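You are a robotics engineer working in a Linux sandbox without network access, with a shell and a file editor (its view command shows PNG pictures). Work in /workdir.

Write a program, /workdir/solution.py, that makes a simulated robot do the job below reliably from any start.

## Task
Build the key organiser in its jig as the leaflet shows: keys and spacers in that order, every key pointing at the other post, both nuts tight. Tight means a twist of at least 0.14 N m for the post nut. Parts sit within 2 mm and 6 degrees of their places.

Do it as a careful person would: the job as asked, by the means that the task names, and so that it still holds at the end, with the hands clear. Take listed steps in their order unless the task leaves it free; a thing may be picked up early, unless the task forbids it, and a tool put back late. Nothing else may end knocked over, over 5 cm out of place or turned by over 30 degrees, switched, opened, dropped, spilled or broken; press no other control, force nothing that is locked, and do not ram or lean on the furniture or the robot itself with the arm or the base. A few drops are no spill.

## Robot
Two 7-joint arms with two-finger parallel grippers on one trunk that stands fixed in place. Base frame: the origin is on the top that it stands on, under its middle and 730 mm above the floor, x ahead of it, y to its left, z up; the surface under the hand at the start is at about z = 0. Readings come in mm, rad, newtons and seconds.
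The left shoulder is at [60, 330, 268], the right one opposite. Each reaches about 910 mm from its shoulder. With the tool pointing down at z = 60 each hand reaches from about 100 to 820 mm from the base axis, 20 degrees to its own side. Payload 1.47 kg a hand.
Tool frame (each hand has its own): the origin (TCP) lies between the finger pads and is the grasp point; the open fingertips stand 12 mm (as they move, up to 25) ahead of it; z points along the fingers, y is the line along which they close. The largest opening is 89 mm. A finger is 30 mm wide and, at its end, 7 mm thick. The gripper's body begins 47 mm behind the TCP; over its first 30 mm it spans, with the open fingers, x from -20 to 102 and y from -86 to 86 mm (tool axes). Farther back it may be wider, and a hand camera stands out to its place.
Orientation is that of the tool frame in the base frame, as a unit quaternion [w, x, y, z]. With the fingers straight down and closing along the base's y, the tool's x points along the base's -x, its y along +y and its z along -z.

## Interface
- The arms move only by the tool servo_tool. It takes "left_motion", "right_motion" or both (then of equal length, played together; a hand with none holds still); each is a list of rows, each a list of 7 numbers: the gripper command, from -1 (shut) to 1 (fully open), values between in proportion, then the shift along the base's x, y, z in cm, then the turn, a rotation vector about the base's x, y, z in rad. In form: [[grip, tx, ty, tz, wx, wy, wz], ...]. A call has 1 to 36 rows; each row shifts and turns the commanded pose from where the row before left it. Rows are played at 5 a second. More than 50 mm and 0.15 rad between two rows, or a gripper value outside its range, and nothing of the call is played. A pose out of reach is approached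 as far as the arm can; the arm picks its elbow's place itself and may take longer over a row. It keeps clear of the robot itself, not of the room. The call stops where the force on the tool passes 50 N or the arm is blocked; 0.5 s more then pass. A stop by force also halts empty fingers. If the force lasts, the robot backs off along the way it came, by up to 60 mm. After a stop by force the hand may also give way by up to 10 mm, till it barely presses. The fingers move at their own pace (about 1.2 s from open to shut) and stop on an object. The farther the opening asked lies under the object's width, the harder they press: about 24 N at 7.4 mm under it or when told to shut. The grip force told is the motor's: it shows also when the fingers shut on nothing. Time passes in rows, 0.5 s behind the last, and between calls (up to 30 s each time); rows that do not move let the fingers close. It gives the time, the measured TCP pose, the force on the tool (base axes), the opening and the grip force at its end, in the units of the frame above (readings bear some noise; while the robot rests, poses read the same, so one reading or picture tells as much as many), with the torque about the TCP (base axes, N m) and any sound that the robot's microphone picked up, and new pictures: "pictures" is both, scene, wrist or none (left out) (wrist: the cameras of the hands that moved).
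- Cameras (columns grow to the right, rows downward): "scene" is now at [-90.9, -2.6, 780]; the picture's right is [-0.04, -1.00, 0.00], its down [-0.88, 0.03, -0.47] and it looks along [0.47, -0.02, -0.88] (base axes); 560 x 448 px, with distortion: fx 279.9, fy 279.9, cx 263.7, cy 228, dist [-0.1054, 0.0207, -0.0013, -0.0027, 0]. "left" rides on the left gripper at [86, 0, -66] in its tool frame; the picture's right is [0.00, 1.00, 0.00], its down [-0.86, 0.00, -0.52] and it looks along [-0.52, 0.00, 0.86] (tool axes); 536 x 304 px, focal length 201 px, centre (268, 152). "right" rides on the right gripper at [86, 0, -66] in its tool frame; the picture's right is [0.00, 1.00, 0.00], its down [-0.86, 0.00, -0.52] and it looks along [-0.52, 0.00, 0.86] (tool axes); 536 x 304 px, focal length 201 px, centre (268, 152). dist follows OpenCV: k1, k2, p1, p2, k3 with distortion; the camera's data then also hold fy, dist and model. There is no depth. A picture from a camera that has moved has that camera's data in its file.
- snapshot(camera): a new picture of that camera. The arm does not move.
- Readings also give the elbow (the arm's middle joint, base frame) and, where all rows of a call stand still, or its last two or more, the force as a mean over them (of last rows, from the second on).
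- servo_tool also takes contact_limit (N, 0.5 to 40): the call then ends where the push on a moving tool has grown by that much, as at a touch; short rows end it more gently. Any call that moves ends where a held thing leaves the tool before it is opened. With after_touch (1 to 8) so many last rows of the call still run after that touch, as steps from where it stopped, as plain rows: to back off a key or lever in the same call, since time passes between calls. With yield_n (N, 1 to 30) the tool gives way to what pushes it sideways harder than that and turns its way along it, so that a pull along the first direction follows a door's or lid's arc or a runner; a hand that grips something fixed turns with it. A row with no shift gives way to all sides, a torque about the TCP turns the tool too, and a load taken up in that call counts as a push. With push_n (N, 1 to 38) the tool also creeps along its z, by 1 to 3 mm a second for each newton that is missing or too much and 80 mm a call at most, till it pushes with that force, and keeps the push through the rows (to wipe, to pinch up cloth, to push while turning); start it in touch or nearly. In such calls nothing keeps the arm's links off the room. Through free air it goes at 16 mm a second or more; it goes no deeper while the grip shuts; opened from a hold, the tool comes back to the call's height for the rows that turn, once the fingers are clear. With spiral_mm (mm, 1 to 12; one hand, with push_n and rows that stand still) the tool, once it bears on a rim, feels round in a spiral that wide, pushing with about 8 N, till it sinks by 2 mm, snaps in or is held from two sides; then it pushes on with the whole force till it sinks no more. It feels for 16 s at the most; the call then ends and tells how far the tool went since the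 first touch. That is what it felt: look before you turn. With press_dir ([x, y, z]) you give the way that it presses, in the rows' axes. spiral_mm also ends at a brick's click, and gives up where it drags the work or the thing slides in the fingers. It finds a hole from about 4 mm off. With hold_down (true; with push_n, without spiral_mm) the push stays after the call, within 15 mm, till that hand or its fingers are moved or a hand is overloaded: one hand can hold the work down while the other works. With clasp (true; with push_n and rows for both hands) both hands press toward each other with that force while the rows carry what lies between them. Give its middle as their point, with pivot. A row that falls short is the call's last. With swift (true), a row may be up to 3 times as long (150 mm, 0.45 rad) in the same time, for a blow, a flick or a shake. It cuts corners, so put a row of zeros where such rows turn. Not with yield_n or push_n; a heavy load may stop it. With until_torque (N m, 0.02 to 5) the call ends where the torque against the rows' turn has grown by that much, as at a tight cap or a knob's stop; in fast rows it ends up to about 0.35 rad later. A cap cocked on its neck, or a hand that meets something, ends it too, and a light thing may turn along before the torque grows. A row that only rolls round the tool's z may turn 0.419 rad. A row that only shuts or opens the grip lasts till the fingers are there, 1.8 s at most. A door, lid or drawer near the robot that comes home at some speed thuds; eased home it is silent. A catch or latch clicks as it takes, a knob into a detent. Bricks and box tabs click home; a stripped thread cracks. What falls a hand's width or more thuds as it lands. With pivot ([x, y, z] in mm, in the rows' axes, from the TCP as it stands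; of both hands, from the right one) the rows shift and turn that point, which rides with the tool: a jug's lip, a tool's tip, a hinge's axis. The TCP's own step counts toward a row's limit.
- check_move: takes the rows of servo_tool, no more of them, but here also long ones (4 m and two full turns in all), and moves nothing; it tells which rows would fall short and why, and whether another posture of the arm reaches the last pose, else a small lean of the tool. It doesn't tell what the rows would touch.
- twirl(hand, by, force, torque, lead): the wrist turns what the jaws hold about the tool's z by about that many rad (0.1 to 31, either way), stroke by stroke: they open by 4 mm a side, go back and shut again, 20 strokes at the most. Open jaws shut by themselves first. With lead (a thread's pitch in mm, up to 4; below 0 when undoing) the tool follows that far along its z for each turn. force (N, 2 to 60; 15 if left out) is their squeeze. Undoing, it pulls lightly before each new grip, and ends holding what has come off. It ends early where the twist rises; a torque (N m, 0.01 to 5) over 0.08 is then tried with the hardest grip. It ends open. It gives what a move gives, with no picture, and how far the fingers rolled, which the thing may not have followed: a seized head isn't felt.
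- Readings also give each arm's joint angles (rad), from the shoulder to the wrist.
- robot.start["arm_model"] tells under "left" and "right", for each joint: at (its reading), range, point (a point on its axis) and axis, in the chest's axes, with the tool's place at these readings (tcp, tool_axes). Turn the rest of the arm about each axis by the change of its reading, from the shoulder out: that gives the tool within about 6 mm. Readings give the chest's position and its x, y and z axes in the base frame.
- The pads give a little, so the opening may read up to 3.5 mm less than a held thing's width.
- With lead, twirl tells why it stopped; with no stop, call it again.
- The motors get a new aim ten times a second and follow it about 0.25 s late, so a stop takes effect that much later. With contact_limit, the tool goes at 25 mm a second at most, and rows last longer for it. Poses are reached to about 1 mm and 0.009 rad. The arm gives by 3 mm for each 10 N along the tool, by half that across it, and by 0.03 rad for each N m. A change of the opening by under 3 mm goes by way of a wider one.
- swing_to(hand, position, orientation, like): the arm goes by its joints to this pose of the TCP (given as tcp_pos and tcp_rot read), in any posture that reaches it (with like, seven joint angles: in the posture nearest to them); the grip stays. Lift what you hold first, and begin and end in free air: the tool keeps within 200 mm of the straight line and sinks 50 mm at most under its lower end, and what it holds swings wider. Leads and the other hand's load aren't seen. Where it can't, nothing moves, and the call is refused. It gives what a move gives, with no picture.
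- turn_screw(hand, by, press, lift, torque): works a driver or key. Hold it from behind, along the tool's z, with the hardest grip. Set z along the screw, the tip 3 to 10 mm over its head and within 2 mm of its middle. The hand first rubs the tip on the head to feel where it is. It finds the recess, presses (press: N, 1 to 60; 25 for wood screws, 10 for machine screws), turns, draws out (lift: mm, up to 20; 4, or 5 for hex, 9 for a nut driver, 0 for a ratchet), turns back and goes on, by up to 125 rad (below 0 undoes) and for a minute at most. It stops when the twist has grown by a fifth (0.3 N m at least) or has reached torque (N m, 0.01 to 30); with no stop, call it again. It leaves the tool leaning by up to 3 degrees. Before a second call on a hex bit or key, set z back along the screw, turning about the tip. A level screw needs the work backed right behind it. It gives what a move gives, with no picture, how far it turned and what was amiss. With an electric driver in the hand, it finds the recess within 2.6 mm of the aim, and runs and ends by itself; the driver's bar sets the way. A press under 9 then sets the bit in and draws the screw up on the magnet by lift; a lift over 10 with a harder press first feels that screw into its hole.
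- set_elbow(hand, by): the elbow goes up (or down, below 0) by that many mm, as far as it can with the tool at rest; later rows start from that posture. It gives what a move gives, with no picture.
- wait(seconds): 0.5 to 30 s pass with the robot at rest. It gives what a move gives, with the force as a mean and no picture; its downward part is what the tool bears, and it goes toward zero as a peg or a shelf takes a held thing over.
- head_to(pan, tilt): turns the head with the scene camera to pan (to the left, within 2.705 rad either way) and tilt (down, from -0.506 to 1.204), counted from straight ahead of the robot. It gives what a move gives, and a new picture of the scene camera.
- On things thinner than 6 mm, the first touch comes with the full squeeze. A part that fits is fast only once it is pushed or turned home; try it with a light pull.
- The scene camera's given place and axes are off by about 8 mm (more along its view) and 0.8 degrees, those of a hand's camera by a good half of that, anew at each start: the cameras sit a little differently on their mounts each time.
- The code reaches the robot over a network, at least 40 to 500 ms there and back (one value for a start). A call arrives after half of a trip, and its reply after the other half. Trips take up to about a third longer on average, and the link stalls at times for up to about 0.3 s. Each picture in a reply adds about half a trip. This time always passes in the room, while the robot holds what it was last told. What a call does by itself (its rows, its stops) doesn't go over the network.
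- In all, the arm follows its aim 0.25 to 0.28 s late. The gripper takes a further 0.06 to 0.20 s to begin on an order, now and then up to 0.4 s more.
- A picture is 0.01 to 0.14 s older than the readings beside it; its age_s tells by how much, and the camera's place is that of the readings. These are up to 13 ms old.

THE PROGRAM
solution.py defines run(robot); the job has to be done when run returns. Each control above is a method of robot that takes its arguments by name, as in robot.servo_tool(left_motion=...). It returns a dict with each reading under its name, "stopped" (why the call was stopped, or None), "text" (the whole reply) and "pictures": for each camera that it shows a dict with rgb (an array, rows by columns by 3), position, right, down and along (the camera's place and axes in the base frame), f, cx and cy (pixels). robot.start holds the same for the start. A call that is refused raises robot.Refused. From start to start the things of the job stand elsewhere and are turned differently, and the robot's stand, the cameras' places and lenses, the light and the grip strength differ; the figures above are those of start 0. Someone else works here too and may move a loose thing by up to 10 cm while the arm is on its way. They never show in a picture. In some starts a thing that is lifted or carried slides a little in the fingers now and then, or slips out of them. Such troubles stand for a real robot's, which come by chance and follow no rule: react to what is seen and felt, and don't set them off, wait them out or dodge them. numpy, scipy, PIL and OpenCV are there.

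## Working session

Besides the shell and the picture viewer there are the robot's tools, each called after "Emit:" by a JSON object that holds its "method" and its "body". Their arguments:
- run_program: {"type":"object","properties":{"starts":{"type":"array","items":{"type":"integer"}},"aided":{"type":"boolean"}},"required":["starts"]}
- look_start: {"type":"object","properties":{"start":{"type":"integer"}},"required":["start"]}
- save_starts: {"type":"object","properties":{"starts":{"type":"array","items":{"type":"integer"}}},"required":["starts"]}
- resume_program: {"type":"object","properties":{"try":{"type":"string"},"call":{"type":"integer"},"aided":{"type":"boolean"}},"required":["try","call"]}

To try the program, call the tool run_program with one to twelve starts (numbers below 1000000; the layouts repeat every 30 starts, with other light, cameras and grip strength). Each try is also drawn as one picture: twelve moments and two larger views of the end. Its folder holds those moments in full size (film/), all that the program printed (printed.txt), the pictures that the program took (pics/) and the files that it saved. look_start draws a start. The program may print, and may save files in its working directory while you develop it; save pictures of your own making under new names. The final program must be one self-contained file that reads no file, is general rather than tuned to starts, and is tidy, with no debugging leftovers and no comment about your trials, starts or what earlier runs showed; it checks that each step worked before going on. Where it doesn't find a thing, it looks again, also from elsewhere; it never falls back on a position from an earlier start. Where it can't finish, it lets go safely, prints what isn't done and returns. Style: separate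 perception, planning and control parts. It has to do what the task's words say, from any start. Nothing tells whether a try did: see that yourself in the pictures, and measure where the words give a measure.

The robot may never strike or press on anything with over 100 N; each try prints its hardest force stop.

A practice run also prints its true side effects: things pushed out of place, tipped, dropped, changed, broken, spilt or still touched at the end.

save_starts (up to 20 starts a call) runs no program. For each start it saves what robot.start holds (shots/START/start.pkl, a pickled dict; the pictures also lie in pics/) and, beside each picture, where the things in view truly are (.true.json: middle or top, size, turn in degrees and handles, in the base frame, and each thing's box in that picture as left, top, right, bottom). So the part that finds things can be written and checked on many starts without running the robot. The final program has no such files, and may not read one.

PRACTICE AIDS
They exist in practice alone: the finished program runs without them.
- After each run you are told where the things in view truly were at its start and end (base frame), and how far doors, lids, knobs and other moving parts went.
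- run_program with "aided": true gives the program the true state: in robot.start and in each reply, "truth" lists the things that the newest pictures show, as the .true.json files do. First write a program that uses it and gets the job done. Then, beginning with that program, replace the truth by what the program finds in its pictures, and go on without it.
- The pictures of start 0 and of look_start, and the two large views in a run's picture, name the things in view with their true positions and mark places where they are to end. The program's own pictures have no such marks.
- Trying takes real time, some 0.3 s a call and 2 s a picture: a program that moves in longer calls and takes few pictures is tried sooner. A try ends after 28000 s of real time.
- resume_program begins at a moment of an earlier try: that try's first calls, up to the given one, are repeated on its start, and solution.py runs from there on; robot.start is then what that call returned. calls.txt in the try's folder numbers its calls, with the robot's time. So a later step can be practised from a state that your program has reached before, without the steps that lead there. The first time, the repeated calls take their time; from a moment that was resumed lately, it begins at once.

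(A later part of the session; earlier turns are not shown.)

```bash
cd /workdir; wc -l src/*.py dev/*.py; cat dev/build.sh; cat src/a_geometry.py src/b_views.py
```

```text
   219 src/a_geometry.py
   232 src/b_views.py
   101 src/c_outlines.py
   208 src/d_parts.py
   315 src/e_planning.py
   238 src/f_control.py
   450 src/g_job.py
    65 src/z_debug.py
    43 dev/ba.py
    36 dev/base.py
    27 dev/cache.py
    55 dev/d1.py
    34 dev/e1.py
    26 dev/e2.py
    56 dev/e3.py
    37 dev/e4.py
    29 dev/e5.py
    37 dev/e5lib.py
    17 dev/e6.py
    23 dev/e7.py
    35 dev/lib.py
    27 dev/lint.py
    16 dev/mont.py
     7 dev/t1.py
    30 dev/t2.py
    13 dev/t3.py
    13 dev/t4.py
    19 dev/t5.py
    34 dev/t_cal.py
    25 dev/t_find.py
     8 dev/t_grasp.py
    14 dev/t_held.py
    27 dev/t_nut.py
    17 dev/t_post.py
    17 dev/t_turn.py
    60 dev/vis.py
    18 dev/x_short.py
    23 dev/x_torque.py
    33 dev/x_trouble.py
  2684 total
#!/bin/bash
# build.sh [final | extra.py]
cd /workdir
if [ "$1" = final ]; then cat src/[a-g]_*.py > solution.py; else cat src/[a-g]_*.py src/z_debug.py $1 > solution.py; fi
python -m py_compile solution.py && wc -l solution.py
"""Build the key organiser in its jig: five keys, five spacers, the cover and two nuts.

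Lengths are in mm and angles in degrees, in the robot's base frame unless a name says otherwise.
The file has five parts: geometry and the kit, perception, planning, control, and the job itself.
"""
from contextlib import suppress
from dataclasses import astuple, dataclass, replace
from functools import cached_property, partial
from itertools import islice, product

import cv2
import numpy as np
from scipy import ndimage
from scipy.optimize import least_squares
from scipy.spatial.transform import Rotation


# ======================================================================================
# Geometry and the kit
# ======================================================================================

UP = np.array([0.0, 0.0, 1.0])
POINTING_DOWN = np.diag([-1.0, 1.0, -1.0])


class Failure(Exception):
    """Something went wrong that another try may mend."""


class Lost(Failure):
    """The part is neither in the fingers nor where it was put."""


class DeadEnd(Exception):
    """The job can't go on."""


def vec(*numbers):
    return np.array(numbers, float)


def length(vectors):
    return np.linalg.norm(vectors, axis=-1)


def unit(vectors):
    return vectors / np.maximum(length(vectors), 1e-9)[..., None]


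def wrap(angle, period=360.0):
    return (angle + period / 2) % period - period / 2


def turn(axis, angle):
    return Rotation.from_euler(axis, angle, degrees=True).as_matrix()


def heading(vector):
    return float(np.degrees(np.arctan2(vector[1], vector[0])))


def toward(angle):
    return turn("z", angle)[:, 0]


def angle_between(a, b):
    return np.degrees(np.arccos(np.clip(np.sum(unit(a) * unit(b), axis=-1), -1, 1)))


def at_height(point, z):
    return vec(point[0], point[1], z)


def plane_points(xs, ys, z=0.0):
    x, y = np.meshgrid(xs, ys, indexing="ij")
    return np.stack([x, y, np.full_like(x, z, dtype=float)], axis=-1)


def tool_axes(yaw, pitch):
    """Fingers down; a positive pitch leans the wrist toward the yaw's heading and lifts the camera."""
    return turn("z", yaw) @ turn("y", pitch) @ POINTING_DOWN


class Pose:
    """A frame: its origin, and its axes as columns."""

    def __init__(self, origin=(0, 0, 0), axes=np.eye(3)):
        self.origin = np.array(origin, float)
        self.axes = np.array(axes, float)

    @classmethod
    def level(cls, origin, yaw):
        return cls(origin, turn("z", yaw))

    def __matmul__(self, other):
        return Pose(self.place(other.origin), self.axes @ other.axes)

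    def place(self, points):
        return np.asarray(points, float) @ self.axes.T + self.origin

    def local(self, points):
        return (np.asarray(points, float) - self.origin) @ self.axes

    def inverse(self):
        return Pose(-self.origin @ self.axes, self.axes.T)

    def shifted(self, shift):
        return Pose(self.origin + shift, self.axes)

    @property
    def yaw(self):
        return heading(self.axes[:, 0])


@dataclass
class Prism:
    """An outline in a part's own frame, with its outward normals, drawn out from one height to another."""
    points: np.ndarray
    normals: np.ndarray
    low: float
    high: float
    hollow: bool = False
    radius: float = 0.0
    grooved: bool = False

    @classmethod
    def round(cls, x, radius, low, high, span=(0, 360), hollow=False):
        count = max(10, int(np.radians(span[1] - span[0]) * radius / 1.6))
        angles = np.radians(span[0] + (span[1] - span[0]) * (np.arange(count) + 0.5) / count)
        normals = np.stack([np.cos(angles), np.sin(angles), 0 * angles], axis=1)
        return cls(vec(x, 0, 0) + radius * normals, normals, low, high, hollow, radius)

    @classmethod
    def straight(cls, x0, x1, y, low, high):
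        xs = np.linspace(x0, x1, int((x1 - x0) / 1.6) + 1)
        points = np.stack([xs, np.full_like(xs, y), 0 * xs], axis=1)
        return cls(points, np.tile(vec(0, np.sign(y), 0), (len(xs), 1)), low, high)


@dataclass(eq=False)
class Kind:
    """A sort of part. Its frame lies in the middle of what is gripped, with x along its length.

    Grips are places along it with its width there, and rest is half the length of the block it is laid out on.
    """
    name: str
    width: float
    height: float
    shape: list
    extent: tuple
    grips: list = None
    rest: float = 0.0
    hole: float = 0.0
    period: float = 0.0


@dataclass(eq=False)
class Part:
    """A part as it was seen."""
    kind: Kind
    colour: str
    pose: Pose
    score: float = 0.0
    doubtful: bool = False

    @property
    def name(self):
        return f"{self.colour} key" if self.kind is KEY else self.kind.name

    @property
    def spine(self):
        """Points along its middle line."""
        low, high = self.kind.extent
        half = self.kind.width / 2
        return self.pose.place([(x, 0, 0) for x in np.arange(min(low + half, 0), max(high - half, 0) + 8, 8)])

    def reach(self, way):
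        """How far it extends from its middle in a level direction."""
        return ((self.spine - self.pose.origin) @ way).max() + self.kind.width / 2

    def distance(self, point):
        """From its middle to a point, seen from above."""
        return length((self.pose.origin - point)[:2])


MAT_HALF = vec(150, 350)
MAT_HEIGHT = 15.0
GRID_PITCH = 25.0
POST_GAP = 64.0
POST_LENGTH = 30.8
BACK_HEIGHT = 23.4
REST_HEIGHT = 10.0
LAYER = 4.0
BLADE_WIDTH = 9.0
THREAD_LEAD = 0.7

STRAP = ([Prism.straight(-34, 34, side, -1.7, 1.7) for side in (-16, 16)]
         + [Prism.round(34, 16, -1.7, 1.7, (-85, 85)), Prism.round(-34, 16, -1.7, 1.7, (95, 265))])
KEY_HEAD = [Prism.round(0, 12.5, -1.6, 1.6, (28, 332)), Prism.round(-3, 2.6, -2, 2, hollow=True)]
KEY_SPINE = [Prism.straight(15, 37, BLADE_WIDTH / 2, -1, 1)]
NUT_RIM = [Prism.round(0, 9.65, -3.7, 3.7)]
NUT_RIM_OFFSET = 1.0

KEY = Kind("key", 25.0, LAYER, KEY_HEAD + KEY_SPINE, (-12.5, 42.0), rest=11.0, hole=-3.0, period=360.0,
           grips=[(x, 25.0) for x in (0, 6, -6, 11, -11)] + [(x, BLADE_WIDTH) for x in (30, 36, 42)])
SPACER = Kind("spacer", 23.0, LAYER, [Prism.round(0, 11.8, -1.6, 1.6), Prism.round(0, 2.6, -2, 2, hollow=True)],
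              (-11.5, 11.5), rest=7.0, grips=[(x, 23.0) for x in (0, 6, -6, 11, -11)])
COVER = Kind("cover", 32.0, LAYER, STRAP + [Prism.round(x, 2.6, -2, 2, hollow=True) for x in (-32, 32)],
             (-50.0, 50.0), rest=40.0, period=180.0, grips=[(x, 32.0) for x in (0, 20, -20, 34, -34, 44, -44)])
NUT = Kind("nut", 19.5, 10.0, [Prism.round(0, 9.6, -4.6, 2.7)], (-9.75, 9.75))

# The jig's frame lies midway between the tops of the posts, with x away from the ring.
BACK_SHAPE = [Prism(rim.points, rim.normals, -POST_LENGTH, -POST_LENGTH) for rim in STRAP]
POSTS_SHAPE = [Prism.round(x, 1.9, -7.5, -1.1) for x in (-POST_GAP / 2, POST_GAP / 2)]
JIG_EXTENT = ((-91, 61), (-25, 25))
RING_PLACE = -70.0

# The leaflet's steps, from the bottom up: the key, and whether it goes on the post by the ring.
LEAFLET = (("red", False), ("blue", True), ("yellow", False), ("green", True), ("white", False))


# ======================================================================================
# Perception: pictures, the mat and the cameras' mounts
# ======================================================================================

CAMERA_IN_TOOL = vec(86, 0, -66)
MAT_TINT = vec(0.835, 1.15, 1.04)


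def finger_reach(opening):
    """How far the fingertips stand ahead of the TCP."""
    return float(np.interp(opening, (0, 8, 25, 33, 40, 60, 89), (24.4, 25.2, 25.2, 24.8, 24.3, 21.2, 12.3)))


def remap(image, pixels, interpolation=cv2.INTER_LINEAR):
    """The image's values at pixels given in an array of any shape."""
    flat = pixels.reshape(-1, 2).astype(np.float32)
    padded = np.concatenate([flat, np.zeros((-len(flat) % 1024, 2), np.float32)]).reshape(-1, 1024, 2)
    if not len(padded):
        return np.zeros(pixels.shape[:-1] + image.shape[2:], image.dtype)
    values = cv2.remap(image, padded, None, interpolation, borderMode=cv2.BORDER_CONSTANT)
    return values.reshape(-1, *image.shape[2:])[:len(flat)].reshape(pixels.shape[:-1] + image.shape[2:])


class Mount:
    """How a camera truly sits, against the place that it reports: in its own frame, and in height."""

    def __init__(self):
        self.pose, self.lift = Pose(), 0.0


class View:
    """One picture, with the geometry to look up points of the room in it."""

    def __init__(self, picture, mount=None, tool=None, opening=None):
        self.rgb = picture["rgb"].astype(np.float32)
        left, _, right = np.linalg.svd(np.stack([picture[axis] for axis in ("right", "down", "along")], axis=1))
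        self.reported = Pose(picture["position"], left @ right)
        self.focal = vec(picture["f"], picture.get("fy", picture["f"]))
        self.middle = vec(picture["cx"], picture["cy"]) - 0.5
        self.distortion = picture.get("dist")
        self.mount = mount or Mount()
        self.tool, self.opening = tool, opening
        self.smooth = cv2.GaussianBlur(self.rgb, (0, 0), 0.8)
        red, green, blue = np.moveaxis(self.smooth, -1, 0)
        self.green = ((green > 1.15 * red) & (green > 0.95 * blue) & (green > 18)).astype(np.float32)
        self.clear = self._clear_of_fingers()
        on_mat = self.green * self.clear > 0
        self.mat_colour = np.median(self.rgb[on_mat], axis=0) if on_mat.sum() > 500 else vec(65, 92, 80)

    @property
    def pose(self):
        return (self.reported @ self.mount.pose).shifted(self.mount.lift * UP)

    @cached_property
    def tones(self):
        """The picture with the mat's own hue damped, so that shadows on it count for little."""
        hue = unit(self.mat_colour)
        return (self.rgb - 0.7 * (self.rgb @ hue)[..., None] * hue).astype(np.float32)

    def hsv(self, colours):
        """Hue, saturation and value of colours, with the light's own cast and strength taken from the mat."""
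        balanced = (colours * MAT_TINT / self.mat_colour).astype(np.float32)
        return np.moveaxis(cv2.cvtColor(balanced.reshape(-1, 1, 3), cv2.COLOR_RGB2HSV).reshape(colours.shape), -1, 0)

    @cached_property
    def stuffs(self):
        """Masks of what looks like brass, leather and bare grey. Brass may glare till it is white."""
        hue, saturation, value = self.hsv(self.smooth)
        masks = {"brass": (hue > 35) & (hue < 80) & (saturation > 0.25) | (value > 2.05) & (hue > 35),
                 "leather": (hue > 14) & (hue < 29) & (saturation > 0.45), "grey": saturation < 0.16}
        return {name: mask * self.clear for name, mask in masks.items()}

    def shows(self, stuff, points):
        return remap(self.stuffs[stuff], self.project(points))

    @cached_property
    def slopes(self):
        """The squares and the product of the tones' slopes along the rows and the columns."""
        down, right = np.gradient(cv2.GaussianBlur(self.tones, (0, 0), 0.9), axis=(0, 1))
        return np.stack([(a * b).sum(axis=2) for a, b in ((right, right), (right, down), (down, down))], axis=2)

    def project(self, points):
        local = self.pose.local(points)
        flat = local[..., :2] / np.maximum(local[..., 2:], 1.0)
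        if self.distortion is not None:
            square = np.minimum(np.sum(flat * flat, axis=-1, keepdims=True), 3.0)
            flat = flat * (1 + self.distortion[0] * square + self.distortion[1] * square ** 2)
        return np.where(local[..., 2:] > 1, np.clip(flat, -10, 10) * self.focal + self.middle, -1000.0)

    def on_plane(self, pixels, z):
        pose = self.pose
        rays = np.concatenate([(pixels - self.middle) / self.focal, np.ones_like(pixels[..., :1])], -1) @ pose.axes.T
        return pose.origin + rays * ((z - pose.origin[2]) / rays[..., 2:])

    def sees(self, pixels):
        return remap(self.clear, pixels) > 0.99

    def colour_at(self, points):
        """The middling colour at those of the points that are in sight."""
        pixels = self.project(points)
        seen = self.sees(pixels)
        return np.median(remap(self.smooth, pixels[seen]), axis=0) if seen.mean() > 0.4 else None

    def _clear_of_fingers(self):
        clear = np.zeros(self.rgb.shape[:2], np.float32)
        clear[3:-3, 3:-3] = 1
        if self.tool is not None:
            inner, tip = self.opening / 2 - 2, finger_reach(self.opening)
            for side in (-1, 1):
                corners = [(x, side * y, tip + z) for x in (-17, 17)
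                           for y, z in ((inner, 3), (inner + 14, 3), (inner, -70), (inner + 44, -70))]
                hull = cv2.convexHull(self.project(self.tool.place(corners)).round().astype(np.int32))
                cv2.fillConvexPoly(clear, hull, 0)
        return clear


def find_mat(views, yaws):
    """The pose of the rectangle that best covers what the views show green."""
    cell = 2.0
    xs, ys = np.arange(-100, 800, cell), np.arange(-750, 750, cell)
    best = (-np.inf, None)
    for yaw in yaws:
        points = plane_points(xs, ys, MAT_HEIGHT) @ turn("z", yaw).T
        votes = np.zeros(points.shape[:2], np.float32)
        for view in views:
            pixels = view.project(points)
            near = length(points - view.pose.origin) < 2.2 * (view.pose.origin[2] - MAT_HEIGHT)
            votes += (1.5 * remap(view.green, pixels) - 0.5) * view.sees(pixels) * near
        cover = cv2.blur(votes, tuple(int(size) | 1 for size in 2 * MAT_HALF[::-1] / cell))
        place = np.unravel_index(cover.argmax(), cover.shape)
        best = max(best, (cover[place], Pose.level(points[place], yaw)), key=lambda entry: entry[0])
    return best[1] if best[0] > 0.15 else None


class Calibration:
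    """Finds a hand camera's mount from the mat's grid, seen with the hand turned in several ways."""

    LINES = (np.arange(-5, 6), np.arange(-13, 14))

    def __init__(self, views, mat, depth):
        """The fit starts from a camera that sits so much farther along its view than it reports."""
        self.views, self.mount, self.guess = views, views[0].mount, mat
        self.numbers = np.zeros(10 + sum(map(len, self.LINES)))
        self.numbers[2] = depth
        self.sightings = []
        self._take(self.numbers)
        for view in views:
            self.sightings.append(self._sight_lines(view, 12.0, 3.5))
            self._solve()
            self.sightings[-1] = self._sight_lines(view, 0.0, 2.0)
            self._solve()
        self.sightings = [self._sight_lines(view, 0.0, 1.5) for view in views]
        self._solve()
        self.support = int(np.sum(np.abs(self._misses(self.numbers)) < 0.3))

    def apply(self):
        """Sets the mount and returns the mat's pose, or None if the fit isn't sound."""
        self._take(self.numbers)
        outline = find_mat(self.views, [self.mat.yaw])
        lift = MAT_HEIGHT - self.mat.origin[2]
        if outline is None or self.support < 450 or length(self.numbers[:3]) > 25 or abs(lift) > 2.5:
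            return None
        self.mount.lift = lift
        return self.mat.shifted(lift * UP) @ Pose(GRID_PITCH * np.round(self.mat.local(outline.origin) / GRID_PITCH))

    def _sight_lines(self, view, common_reach, own_reach):
        """Where the pieces of grid line show: their pixels, the lines' numbers, and pixels per mm."""
        step, margin = 0.25, 3.0
        across = np.arange(-(common_reach + own_reach + margin), common_reach + own_reach + margin + 0.01, step)
        brightness = np.log(view.rgb.mean(axis=2) + 5)
        found = []
        for axis in (0, 1):
            line, piece = np.meshgrid(self.LINES[axis], self.LINES[1 - axis][:-1] + 0.5, indexing="ij")
            index = (line - line.min() + axis * len(self.LINES[0])).ravel()
            normal, along = self.mat.axes[:, axis], self.mat.axes[:, 1 - axis]
            middles = (self.mat.origin + np.outer(GRID_PITCH * line.ravel() + self.numbers[10 + index], normal)
                       + np.outer(GRID_PITCH * piece.ravel(), along))
            pixels = view.project(middles)
            scale = np.abs(np.sum((view.project(middles + normal) - pixels)
                                  * perpendicular(view.project(middles + along) - pixels), axis=1))
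            keep = view.sees(pixels) & (scale > 0.65)
            middles, index, scale = middles[keep], index[keep], scale[keep]
            pixels = view.project(middles[:, None, None] + across[:, None, None] * normal
                                  + np.linspace(-8, 8, 9)[:, None] * along)
            on_mat = remap(view.green * view.clear, pixels).min(axis=2) > 0.99
            on_mat = ndimage.minimum_filter1d(on_mat, int(2 * margin / step), axis=1)
            profile = remap(brightness, pixels, cv2.INTER_CUBIC).mean(axis=2)
            fine, coarse = (ndimage.gaussian_filter1d(profile, width / step, axis=1) for width in (0.6, 1.5))
            ridge = (fine - coarse) * on_mat
            together = np.clip(ridge, -0.02, 0.02).sum(axis=0) - 1e3 * (np.abs(across) > common_reach + 0.01)
            near = np.abs(across - across[together.argmax()]) <= own_reach
            place, strength = peaks(ridge[:, near])
            good = (strength > 0.004) & on_mat[:, near].all(axis=1)
            shift = across[near][0] + step * place
            found.append((view.project(middles + shift[:, None] * normal)[good], index[good], scale[good]))
        return [np.concatenate(parts) for parts in zip(*found)]

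    def _take(self, numbers):
        """The numbers are the mount's shift and turn, the mat's shift and turn, and each line's own offset."""
        self.mount.pose = Pose(numbers[:3], Rotation.from_rotvec(numbers[3:6], degrees=True).as_matrix())
        self.mount.lift = 0.0
        self.mat = Pose.level(self.guess.origin + numbers[6:9], self.guess.yaw + numbers[9])

    def _misses(self, numbers):
        self._take(numbers)
        places = GRID_PITCH * np.concatenate(self.LINES) + numbers[10:]
        misses = []
        for view, (pixels, index, scale) in zip(self.views, self.sightings):
            local = self.mat.local(view.on_plane(pixels, self.mat.origin[2]))
            misses.append((np.where(index < len(self.LINES[0]), local[:, 0], local[:, 1]) - places[index]) * scale)
        return np.concatenate(misses)

    def _solve(self):
        spread = np.r_[[5] * 3, [0.7] * 3, 30, 30, 2, 3, [0.3] * (len(self.numbers) - 10)]
        self.numbers = least_squares(lambda numbers: np.r_[self._misses(numbers), 0.3 * numbers / spread],
                                     self.numbers, loss="soft_l1", f_scale=0.3, max_nfev=25).x
        self._take(self.numbers)


def perpendicular(directions):
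    return unit(np.stack([-directions[..., 1], directions[..., 0]], axis=-1))


def peaks(curves):
    """Each row's highest point, between the samples, and its height; a peak at an end counts for nothing."""
    rows, top = np.arange(len(curves)), curves.argmax(axis=1)
    inner = np.clip(top, 1, curves.shape[1] - 2)
    before, at, after = (curves[rows, inner + offset] for offset in (-1, 0, 1))
    place = inner + np.clip(0.5 * (before - after) / np.minimum(before - 2 * at + after, -1e-9), -1, 1)
    return place, np.where(top == inner, at, 0.0)
```

```bash
cd /workdir; cat src/e_planning.py
```

```text
# ======================================================================================
# Planning
# ======================================================================================

BASES = {"left": vec(60, 330, 0), "right": vec(60, -330, 0)}
WINDING = {"left": 1, "right": -1}
BASE_RADIUS = 68.0
TRAVEL_HEIGHT = 114.0
CAMERA_DOWN = 31.0
FULLY_OPEN = 89.0
NUT_GRIP_DEPTH = 3.1
SHOVE = 40.0


@dataclass
class Aim:
    """A pose of the tool. Its yaw is not wrapped, so it also tells how the wrist is wound."""
    position: np.ndarray
    yaw: float
    pitch: float = 0.0

    @property
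    def pose(self):
        return Pose(self.position, tool_axes(self.yaw, self.pitch))

    def raised(self, by):
        return replace(self, position=self.position + by * UP)

    def lifted(self):
        return self.raised(max(TRAVEL_HEIGHT - self.position[2], 0))

    def is_like(self, other):
        return (length(self.position - other.position) < 8 and abs(self.yaw - other.yaw) < 10
                and abs(self.pitch - other.pitch) < 5)


@dataclass
class Grasp:
    """Where to grip a part, how wide it is there, and how much wider to open for it.

    A grip that is not fit for the post comes with the pitch to set the part down with.
    """
    aim: Aim
    width: float
    spare: float
    release_pitch: float = None


class Room:
    """What is known of the table: the mat, the jig, the loose parts and the rests that they lay on."""

    def __init__(self, mat):
        self.mat, self.jig = mat, None
        self.parts, self.rests = [], []
        self.stack_height = 0.0

    def post(self, by_ring):
        return self.jig.place((POST_GAP * (0.5 - by_ring), 0, 0))

    def on_mat(self, points, margin=0.0):
        return np.all(np.abs(self.mat.local(points)[..., :2]) < MAT_HALF + margin, axis=-1)

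    def on_jig(self, points, margin=0.0):
        x, y, _ = np.moveaxis(self.jig.local(points), -1, 0)
        (x0, x1), (y0, y1) = JIG_EXTENT
        return (x > x0 - margin) & (x < x1 + margin) & (y > y0 - margin) & (y < y1 + margin)

    def on_strap(self, points, margin=0.0):
        x, y, _ = np.abs(np.moveaxis(self.jig.local(points), -1, 0))
        return np.hypot(np.maximum(x - 34, 0), y) < COVER.width / 2 + margin

    def floor(self, points, margin=0.0):
        """The height of what a part would lie on."""
        back, closed = MAT_HEIGHT + BACK_HEIGHT, LAYER * len(LEAFLET) + COVER.height
        on_cover = self.on_strap(points, margin) & (self.stack_height >= closed)
        return np.select([on_cover, self.on_jig(points, margin), self.on_mat(points, margin)],
                         [back + closed, back, MAT_HEIGHT], 0.0)

    def top(self, points, without=None, margin=1.2):
        """The height of all that stands on the table. The leaflet leans back from behind the mat."""
        def near(spots, radius):
            return length(points[..., None, :2] - np.array(spots)[:, :2]).min(axis=-1) < radius + margin

        def on_rest(part):
            return np.all(np.abs(part.pose.local(points)[..., :2]) < vec(part.kind.rest, 7) + margin, axis=-1)

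        flat_stack = min(self.stack_height, LAYER * len(LEAFLET) + COVER.height)
        posts = [self.post(False), self.post(True)]
        things = [(self.on_strap(points, margin), MAT_HEIGHT + BACK_HEIGHT + flat_stack),
                  (near(posts, NUT.width / 2), MAT_HEIGHT + BACK_HEIGHT + self.stack_height),
                  (near(posts, 4), self.jig.origin[2])]
        things += [(on_rest(part), MAT_HEIGHT + REST_HEIGHT) for part in self.rests]
        things += [(near(part.spine, part.kind.width / 2 + 1), self.floor(part.pose.origin) + 13 + 7 * (part.kind is NUT))
                   for part in self.parts if without is None or part.distance(without.pose.origin) > 12]
        leaflet = 1.5 * (self.mat.local(points)[..., 0] - MAT_HALF[0] - 15)
        return np.max([self.floor(points, margin), leaflet, *(there * height for there, height in things)], axis=0)

    def clearance(self, aim, opening, without=None):
        points = aim.pose.place(hand_points(opening))
        return float((points[:, 2] - self.top(points, without)).min())

    def in_sight(self, points, eye):
        """Whether the points lie on the working part of the table, and neither arm's column hides them."""
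        x = self.mat.local(points)[..., 0]
        seen = (x < MAT_HALF[0] + 18) & (points[..., 0] > 80)
        ray = (eye - points)[..., :2]
        for base in BASES.values():
            offset = (base - points)[..., :2]
            share = np.clip(np.sum(offset * ray, axis=-1) / np.maximum(np.sum(ray * ray, axis=-1), 1e-6), 0, 1)
            seen &= length(offset - share[..., None] * ray) > BASE_RADIUS + 8
        return seen

    def is_fixture(self, point, eye):
        """Whether what an eye sees toward this point is the stack on a post, or the ring."""
        heights = np.arange(0, self.stack_height + 4, 2) - POST_LENGTH
        spots = self.jig.place([(RING_PLACE, 0, -POST_LENGTH), *product((-POST_GAP / 2, POST_GAP / 2), [0], heights)])
        return length(np.cross(spots - eye, unit(point - eye))).min() < 11

    def update(self, view, found):
        """Takes over what a view from above shows, and keeps what it could not show."""
        eye = view.pose.origin

        def replaced(part):
            shown = (view.sees(view.project(part.pose.origin + 24 * RING)).all()
                     and part.distance(eye) < eye[2] - MAT_HEIGHT - 20
                     and self.in_sight(part.pose.origin, eye))
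            return shown or any(other.distance(part.pose.origin) < 15 for other in found)

        self.parts = [part for part in self.parts if not replaced(part)] + found

    def forget(self, part):
        self.parts = [other for other in self.parts if other.distance(part.pose.origin) > 12]

    def free_spots(self, side):
        """Places on the mat with room all round, the handiest first."""
        spots = self.mat.place(plane_points(np.arange(-110, 91, 20.0), np.arange(-300, 301, 20.0)).reshape(-1, 3))
        around = spots[:, None] + np.concatenate([radius * RING for radius in (0, 12, 24, 35, 46, 55)])
        spots = spots[np.all(self.top(around) < MAT_HEIGHT + 1, axis=1)]
        cost = np.abs(length(spots - BASES[side]) - 340) + 0.8 * self.mat.local(spots)[:, 0]
        return spots[np.argsort(cost)]


def hand_points(opening):
    """Points on the fingers, the gripper's body and the wrist, in the tool's frame."""
    tip = finger_reach(opening)
    fingers = [(x, side * (opening / 2 + share * thickness), tip - back)
               for x, side, share, (back, thickness) in product(np.linspace(-15, 15, 7), (-1, 1), (0, 0.5, 1),
                                                                ((0, 7), (8, 7), (16, 11), (30, 14), (45, 24)))]
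    body = list(product(np.linspace(-20, 102, 7), np.linspace(-86, 86, 9), (-47, -77)))
    wrist = [46 * spoke - back * UP for spoke, back in product(RING[::2], (77, 110, 150, 200, 250))]
    return np.array(fingers + body + wrist)


def outward(side, position):
    return heading(position - BASES[side])


def wound(side, position, yaw, pitch=0.0):
    """The aim with this yaw within the wrist's range, which ends where the camera faces the arm's own base."""
    winding = (WINDING[side] * (yaw - outward(side, position))) % 360
    leans_on_table = pitch > 40 and 115 < winding < 245
    if 14 < winding < 346 and not leans_on_table:
        return Aim(np.array(position, float), outward(side, position) + WINDING[side] * winding, pitch)
    return None


def holding(side, point_in_tool, target, yaw, pitch=0.0):
    """The aim that brings a point of the tool to a target."""
    return wound(side, target - tool_axes(yaw, pitch) @ point_in_tool, yaw, pitch)


def viewpoint(side, room, eye, yaw):
    """The aim that has the camera look straight down from this place, or from as much higher as keeps it clear."""
    aim = holding(side, CAMERA_IN_TOOL, eye, yaw, CAMERA_DOWN)
    return aim and aim.raised(max(0.0, 16 - room.clearance(aim, FULLY_OPEN)))


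def usual_yaws(side, position):
    return [outward(side, position) + WINDING[side] * winding for winding in (90, 50, 30, 130, 180, 270, 320)]


def either_way(side, yaw):
    """A yaw and its opposite, the handier one first."""
    return sorted((yaw, yaw + 180), key=lambda yaw: abs(wrap(yaw - 90 * WINDING[side])))


def flat_yaws(side, part):
    """The yaws to grip a flat part with; a key's blade is best turned toward the camera."""
    if part.kind is KEY:
        return [part.pose.yaw + 180, part.pose.yaw]
    if part.kind is COVER:
        return either_way(side, part.pose.yaw)
    return [WINDING[side] * yaw for yaw in (90, 60, 120, 30, 150, 0, 180, 210, 240, 270)]


def flat_grasps(side, room, part):
    """Grips on a flat part's rim, with the fingertips just under it. Those off its middle serve to move it."""
    kind, middle = part.kind, part.pose.origin
    for (offset, width), spare, yaw in product(kind.grips, (12, 6), flat_yaws(side, part)):
        place = middle + offset * toward(part.pose.yaw if kind.period else yaw)
        tips = max(middle[2] - kind.height / 2 - (0.9 if width == kind.width else 6), room.floor(middle) + 0.4)
        aim = wound(side, at_height(place, tips + finger_reach(width)), yaw)
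        if aim and room.clearance(aim, width + spare, part) > 0:
            yield Grasp(aim, width, spare, 0.0 if offset else None)


def shoves(side, room, part):
    """Strokes of the shut fingers that push a part out of a tight place, the lowest and freest first."""
    options = []
    for angle, aside in product(part.pose.yaw + np.arange(0, 360, 22.5), (0, -10, 10)):
        way, middle = toward(angle), at_height(part.pose.origin, MAT_HEIGHT + finger_reach(0))
        stroke = np.outer(np.arange(-13, SHOVE, 5) - part.reach(-way), way) + middle + aside * toward(angle + 90)
        ahead = part.spine[:, None, None] + np.outer((15, 30, 45, 60), way)[:, None] + part.kind.width / 2 * RING
        for yaw in either_way(side, angle + 90):
            aims = [wound(side, place, yaw) for place in stroke]
            if all(aims) and room.on_mat(ahead).all():
                lift = 0.8 - min(room.clearance(aim, 0, part) for aim in aims)
                crowding = room.top(ahead, part, margin=0).mean() - MAT_HEIGHT
                options.append((lift + crowding + abs(aside) / 10, aims[0].raised(lift), aims[-1].raised(lift)))
                break
    return [option[1:] for option in sorted(options, key=lambda option: option[0])]


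def nut_grasps(side, room, nut):
    """Grips on a nut, the best first: one fit for the post, else those that leave it nearest to upright."""
    middle, cap = nut.pose.origin, nut.pose.axes[:, 2]
    yaws = [WINDING[side] * yaw for yaw in (90, 60, 120, 30, 150, 0, 180, 210, 240, 270, -30, -60)]
    if cap[2] > 0.7:
        for spare, yaw in product((12, 6), yaws):
            aim = holding(side, vec(0, 0, finger_reach(NUT.width) - NUT_GRIP_DEPTH), middle, yaw)
            if aim and room.clearance(aim, NUT.width + spare, nut) > 1:
                yield Grasp(aim, NUT.width, spare)
    lying = abs(cap[2]) < 0.7
    options = []
    for aim in deepest_aims(side, room, nut, (heading(cap), heading(cap) + 180) if lying else yaws, NUT.width + 9):
        held = aim.pose.inverse() @ nut.pose
        if grip_length(held) >= 4:
            cost, release = best_release(held, aim.pitch, nut.doubtful)
            options.append((cost + abs(aim.pitch) / 40 + abs(held.origin[0]) / 8 - grip_length(held) / 4,
                            Grasp(aim, NUT.width, 9, release)))
    yield from (grasp for cost, grasp in sorted(options, key=lambda option: option[0]) if np.isfinite(cost))
    if lying:
        for aim in deepest_aims(side, room, nut, (heading(cap) + 90, heading(cap) - 90), NUT.height + 9):
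            yield Grasp(aim, NUT.height, 9, aim.pitch)


def deepest_aims(side, room, nut, yaws, opening):
    """For each lean of the hand and each place along the fingers' width: the deepest grip that has room."""
    for pitch, offset, yaw in product((0, -12, 15, -20, 30, 45, 60), (0, -5, 5, -9, 9, -12, 12, -14, 14), yaws):
        aims = (holding(side, vec(offset, 0, finger_reach(opening) - depth), nut.pose.origin, yaw, pitch)
                for depth in range(5, -2, -1))
        yield from islice((aim for aim in aims if aim and room.clearance(aim, opening, nut) > 0.5), 1)


def grip_length(held):
    """How much of a held nut's height lies between the pads."""
    line = held.place(np.outer(np.linspace(-4.5, 4.5, 19), UP))
    edge = finger_reach(NUT.width) - 2.3 * abs(held.axes[0, 2])
    return 9 * np.mean((np.abs(line[:, 0]) < 14) & (line[:, 2] < edge))


def lowest_points(held, kind, pitch):
    """The heights of a held part's and of the hand's lowest points, against the TCP's."""
    axes = tool_axes(0, pitch)
    rims = np.concatenate([kind.width / 2 * RING + z * UP for z in (-kind.height / 2, kind.height / 2)])
    return (held.place(rims) @ axes[2]).min(), (hand_points(kind.width) @ axes[2]).min()


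def best_release(held, grip_pitch, keep_attitude):
    """The pitch that sets a held nut down nearest to upright and where it will stay, with a cost."""
    options = [(np.inf, None)]
    for pitch in [grip_pitch] if keep_attitude else [grip_pitch, *range(-20, 69, 4)]:
        tilt = angle_between(tool_axes(0, pitch) @ held.axes[:, 2], UP)
        part_low, hand_low = lowest_points(held, NUT, pitch)
        fall = max(part_low - hand_low, 0)
        for rank, (rest, allowed, most_fall) in enumerate(((0, 28, 8), (90, 11, 3.5), (180, 15, 8))):
            if abs(tilt - rest) <= allowed and fall <= most_fall:
                options.append((20 * rank + abs(tilt - rest) / 10 + fall / 2 + max(pitch - 50, 0) / 15, pitch))
    return min(options, key=lambda option: option[0])


def release_aims(side, room, held, kind, pitch):
    """Aims that set a held part down on a free place of the mat."""
    low = min(lowest_points(held, kind, pitch))
    for spot, winding in product(room.free_spots(side)[:24:3], (80, 50, 110, 280)):
        aim = holding(side, held.origin, spot, outward(side, spot) + WINDING[side] * winding, pitch)
        if aim:
            aim = replace(aim, position=at_height(aim.position, spot[2] - low))
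            if room.clearance(aim.raised(1), kind.width + 14) > 0:
                yield aim


def seat_of(room, kind, by_ring, layer):
    """The pose that a part is to end in. A key points at the other post."""
    z = room.jig.origin[2] - POST_LENGTH + LAYER * layer + kind.height / 2
    yaw = room.jig.yaw + (0 if by_ring else 180)
    place = room.jig.origin if kind is COVER else room.post(by_ring)
    return Pose.level(at_height(place - kind.hole * toward(yaw), z), yaw)


def threading_aim(side, room, kind, held, seat):
    """The aim that has a held part's hole at the top of its post, and that hole's mouth in the tool's frame."""
    mouth = held.place((kind.hole, 0, 0)) + kind.height / 2 * UP
    target = at_height(seat.place((kind.hole, 0, 0)), room.jig.origin[2])
    yaw = seat.yaw - heading(tool_axes(0, 0) @ held.axes[:, 0]) if kind.period else room.jig.yaw
    yaws = [yaw] if kind is KEY else either_way(side, yaw)
    return next(filter(None, (holding(side, mouth, target, yaw) for yaw in yaws)), None), mouth


def jig_aim(side, room, fingertips, opening):
    """The aim that has the fingertips at this place, closing across the line of the posts."""
    place = fingertips + finger_reach(opening) * UP
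    return next(filter(None, (wound(side, place, yaw) for yaw in either_way(side, room.jig.yaw))))
```

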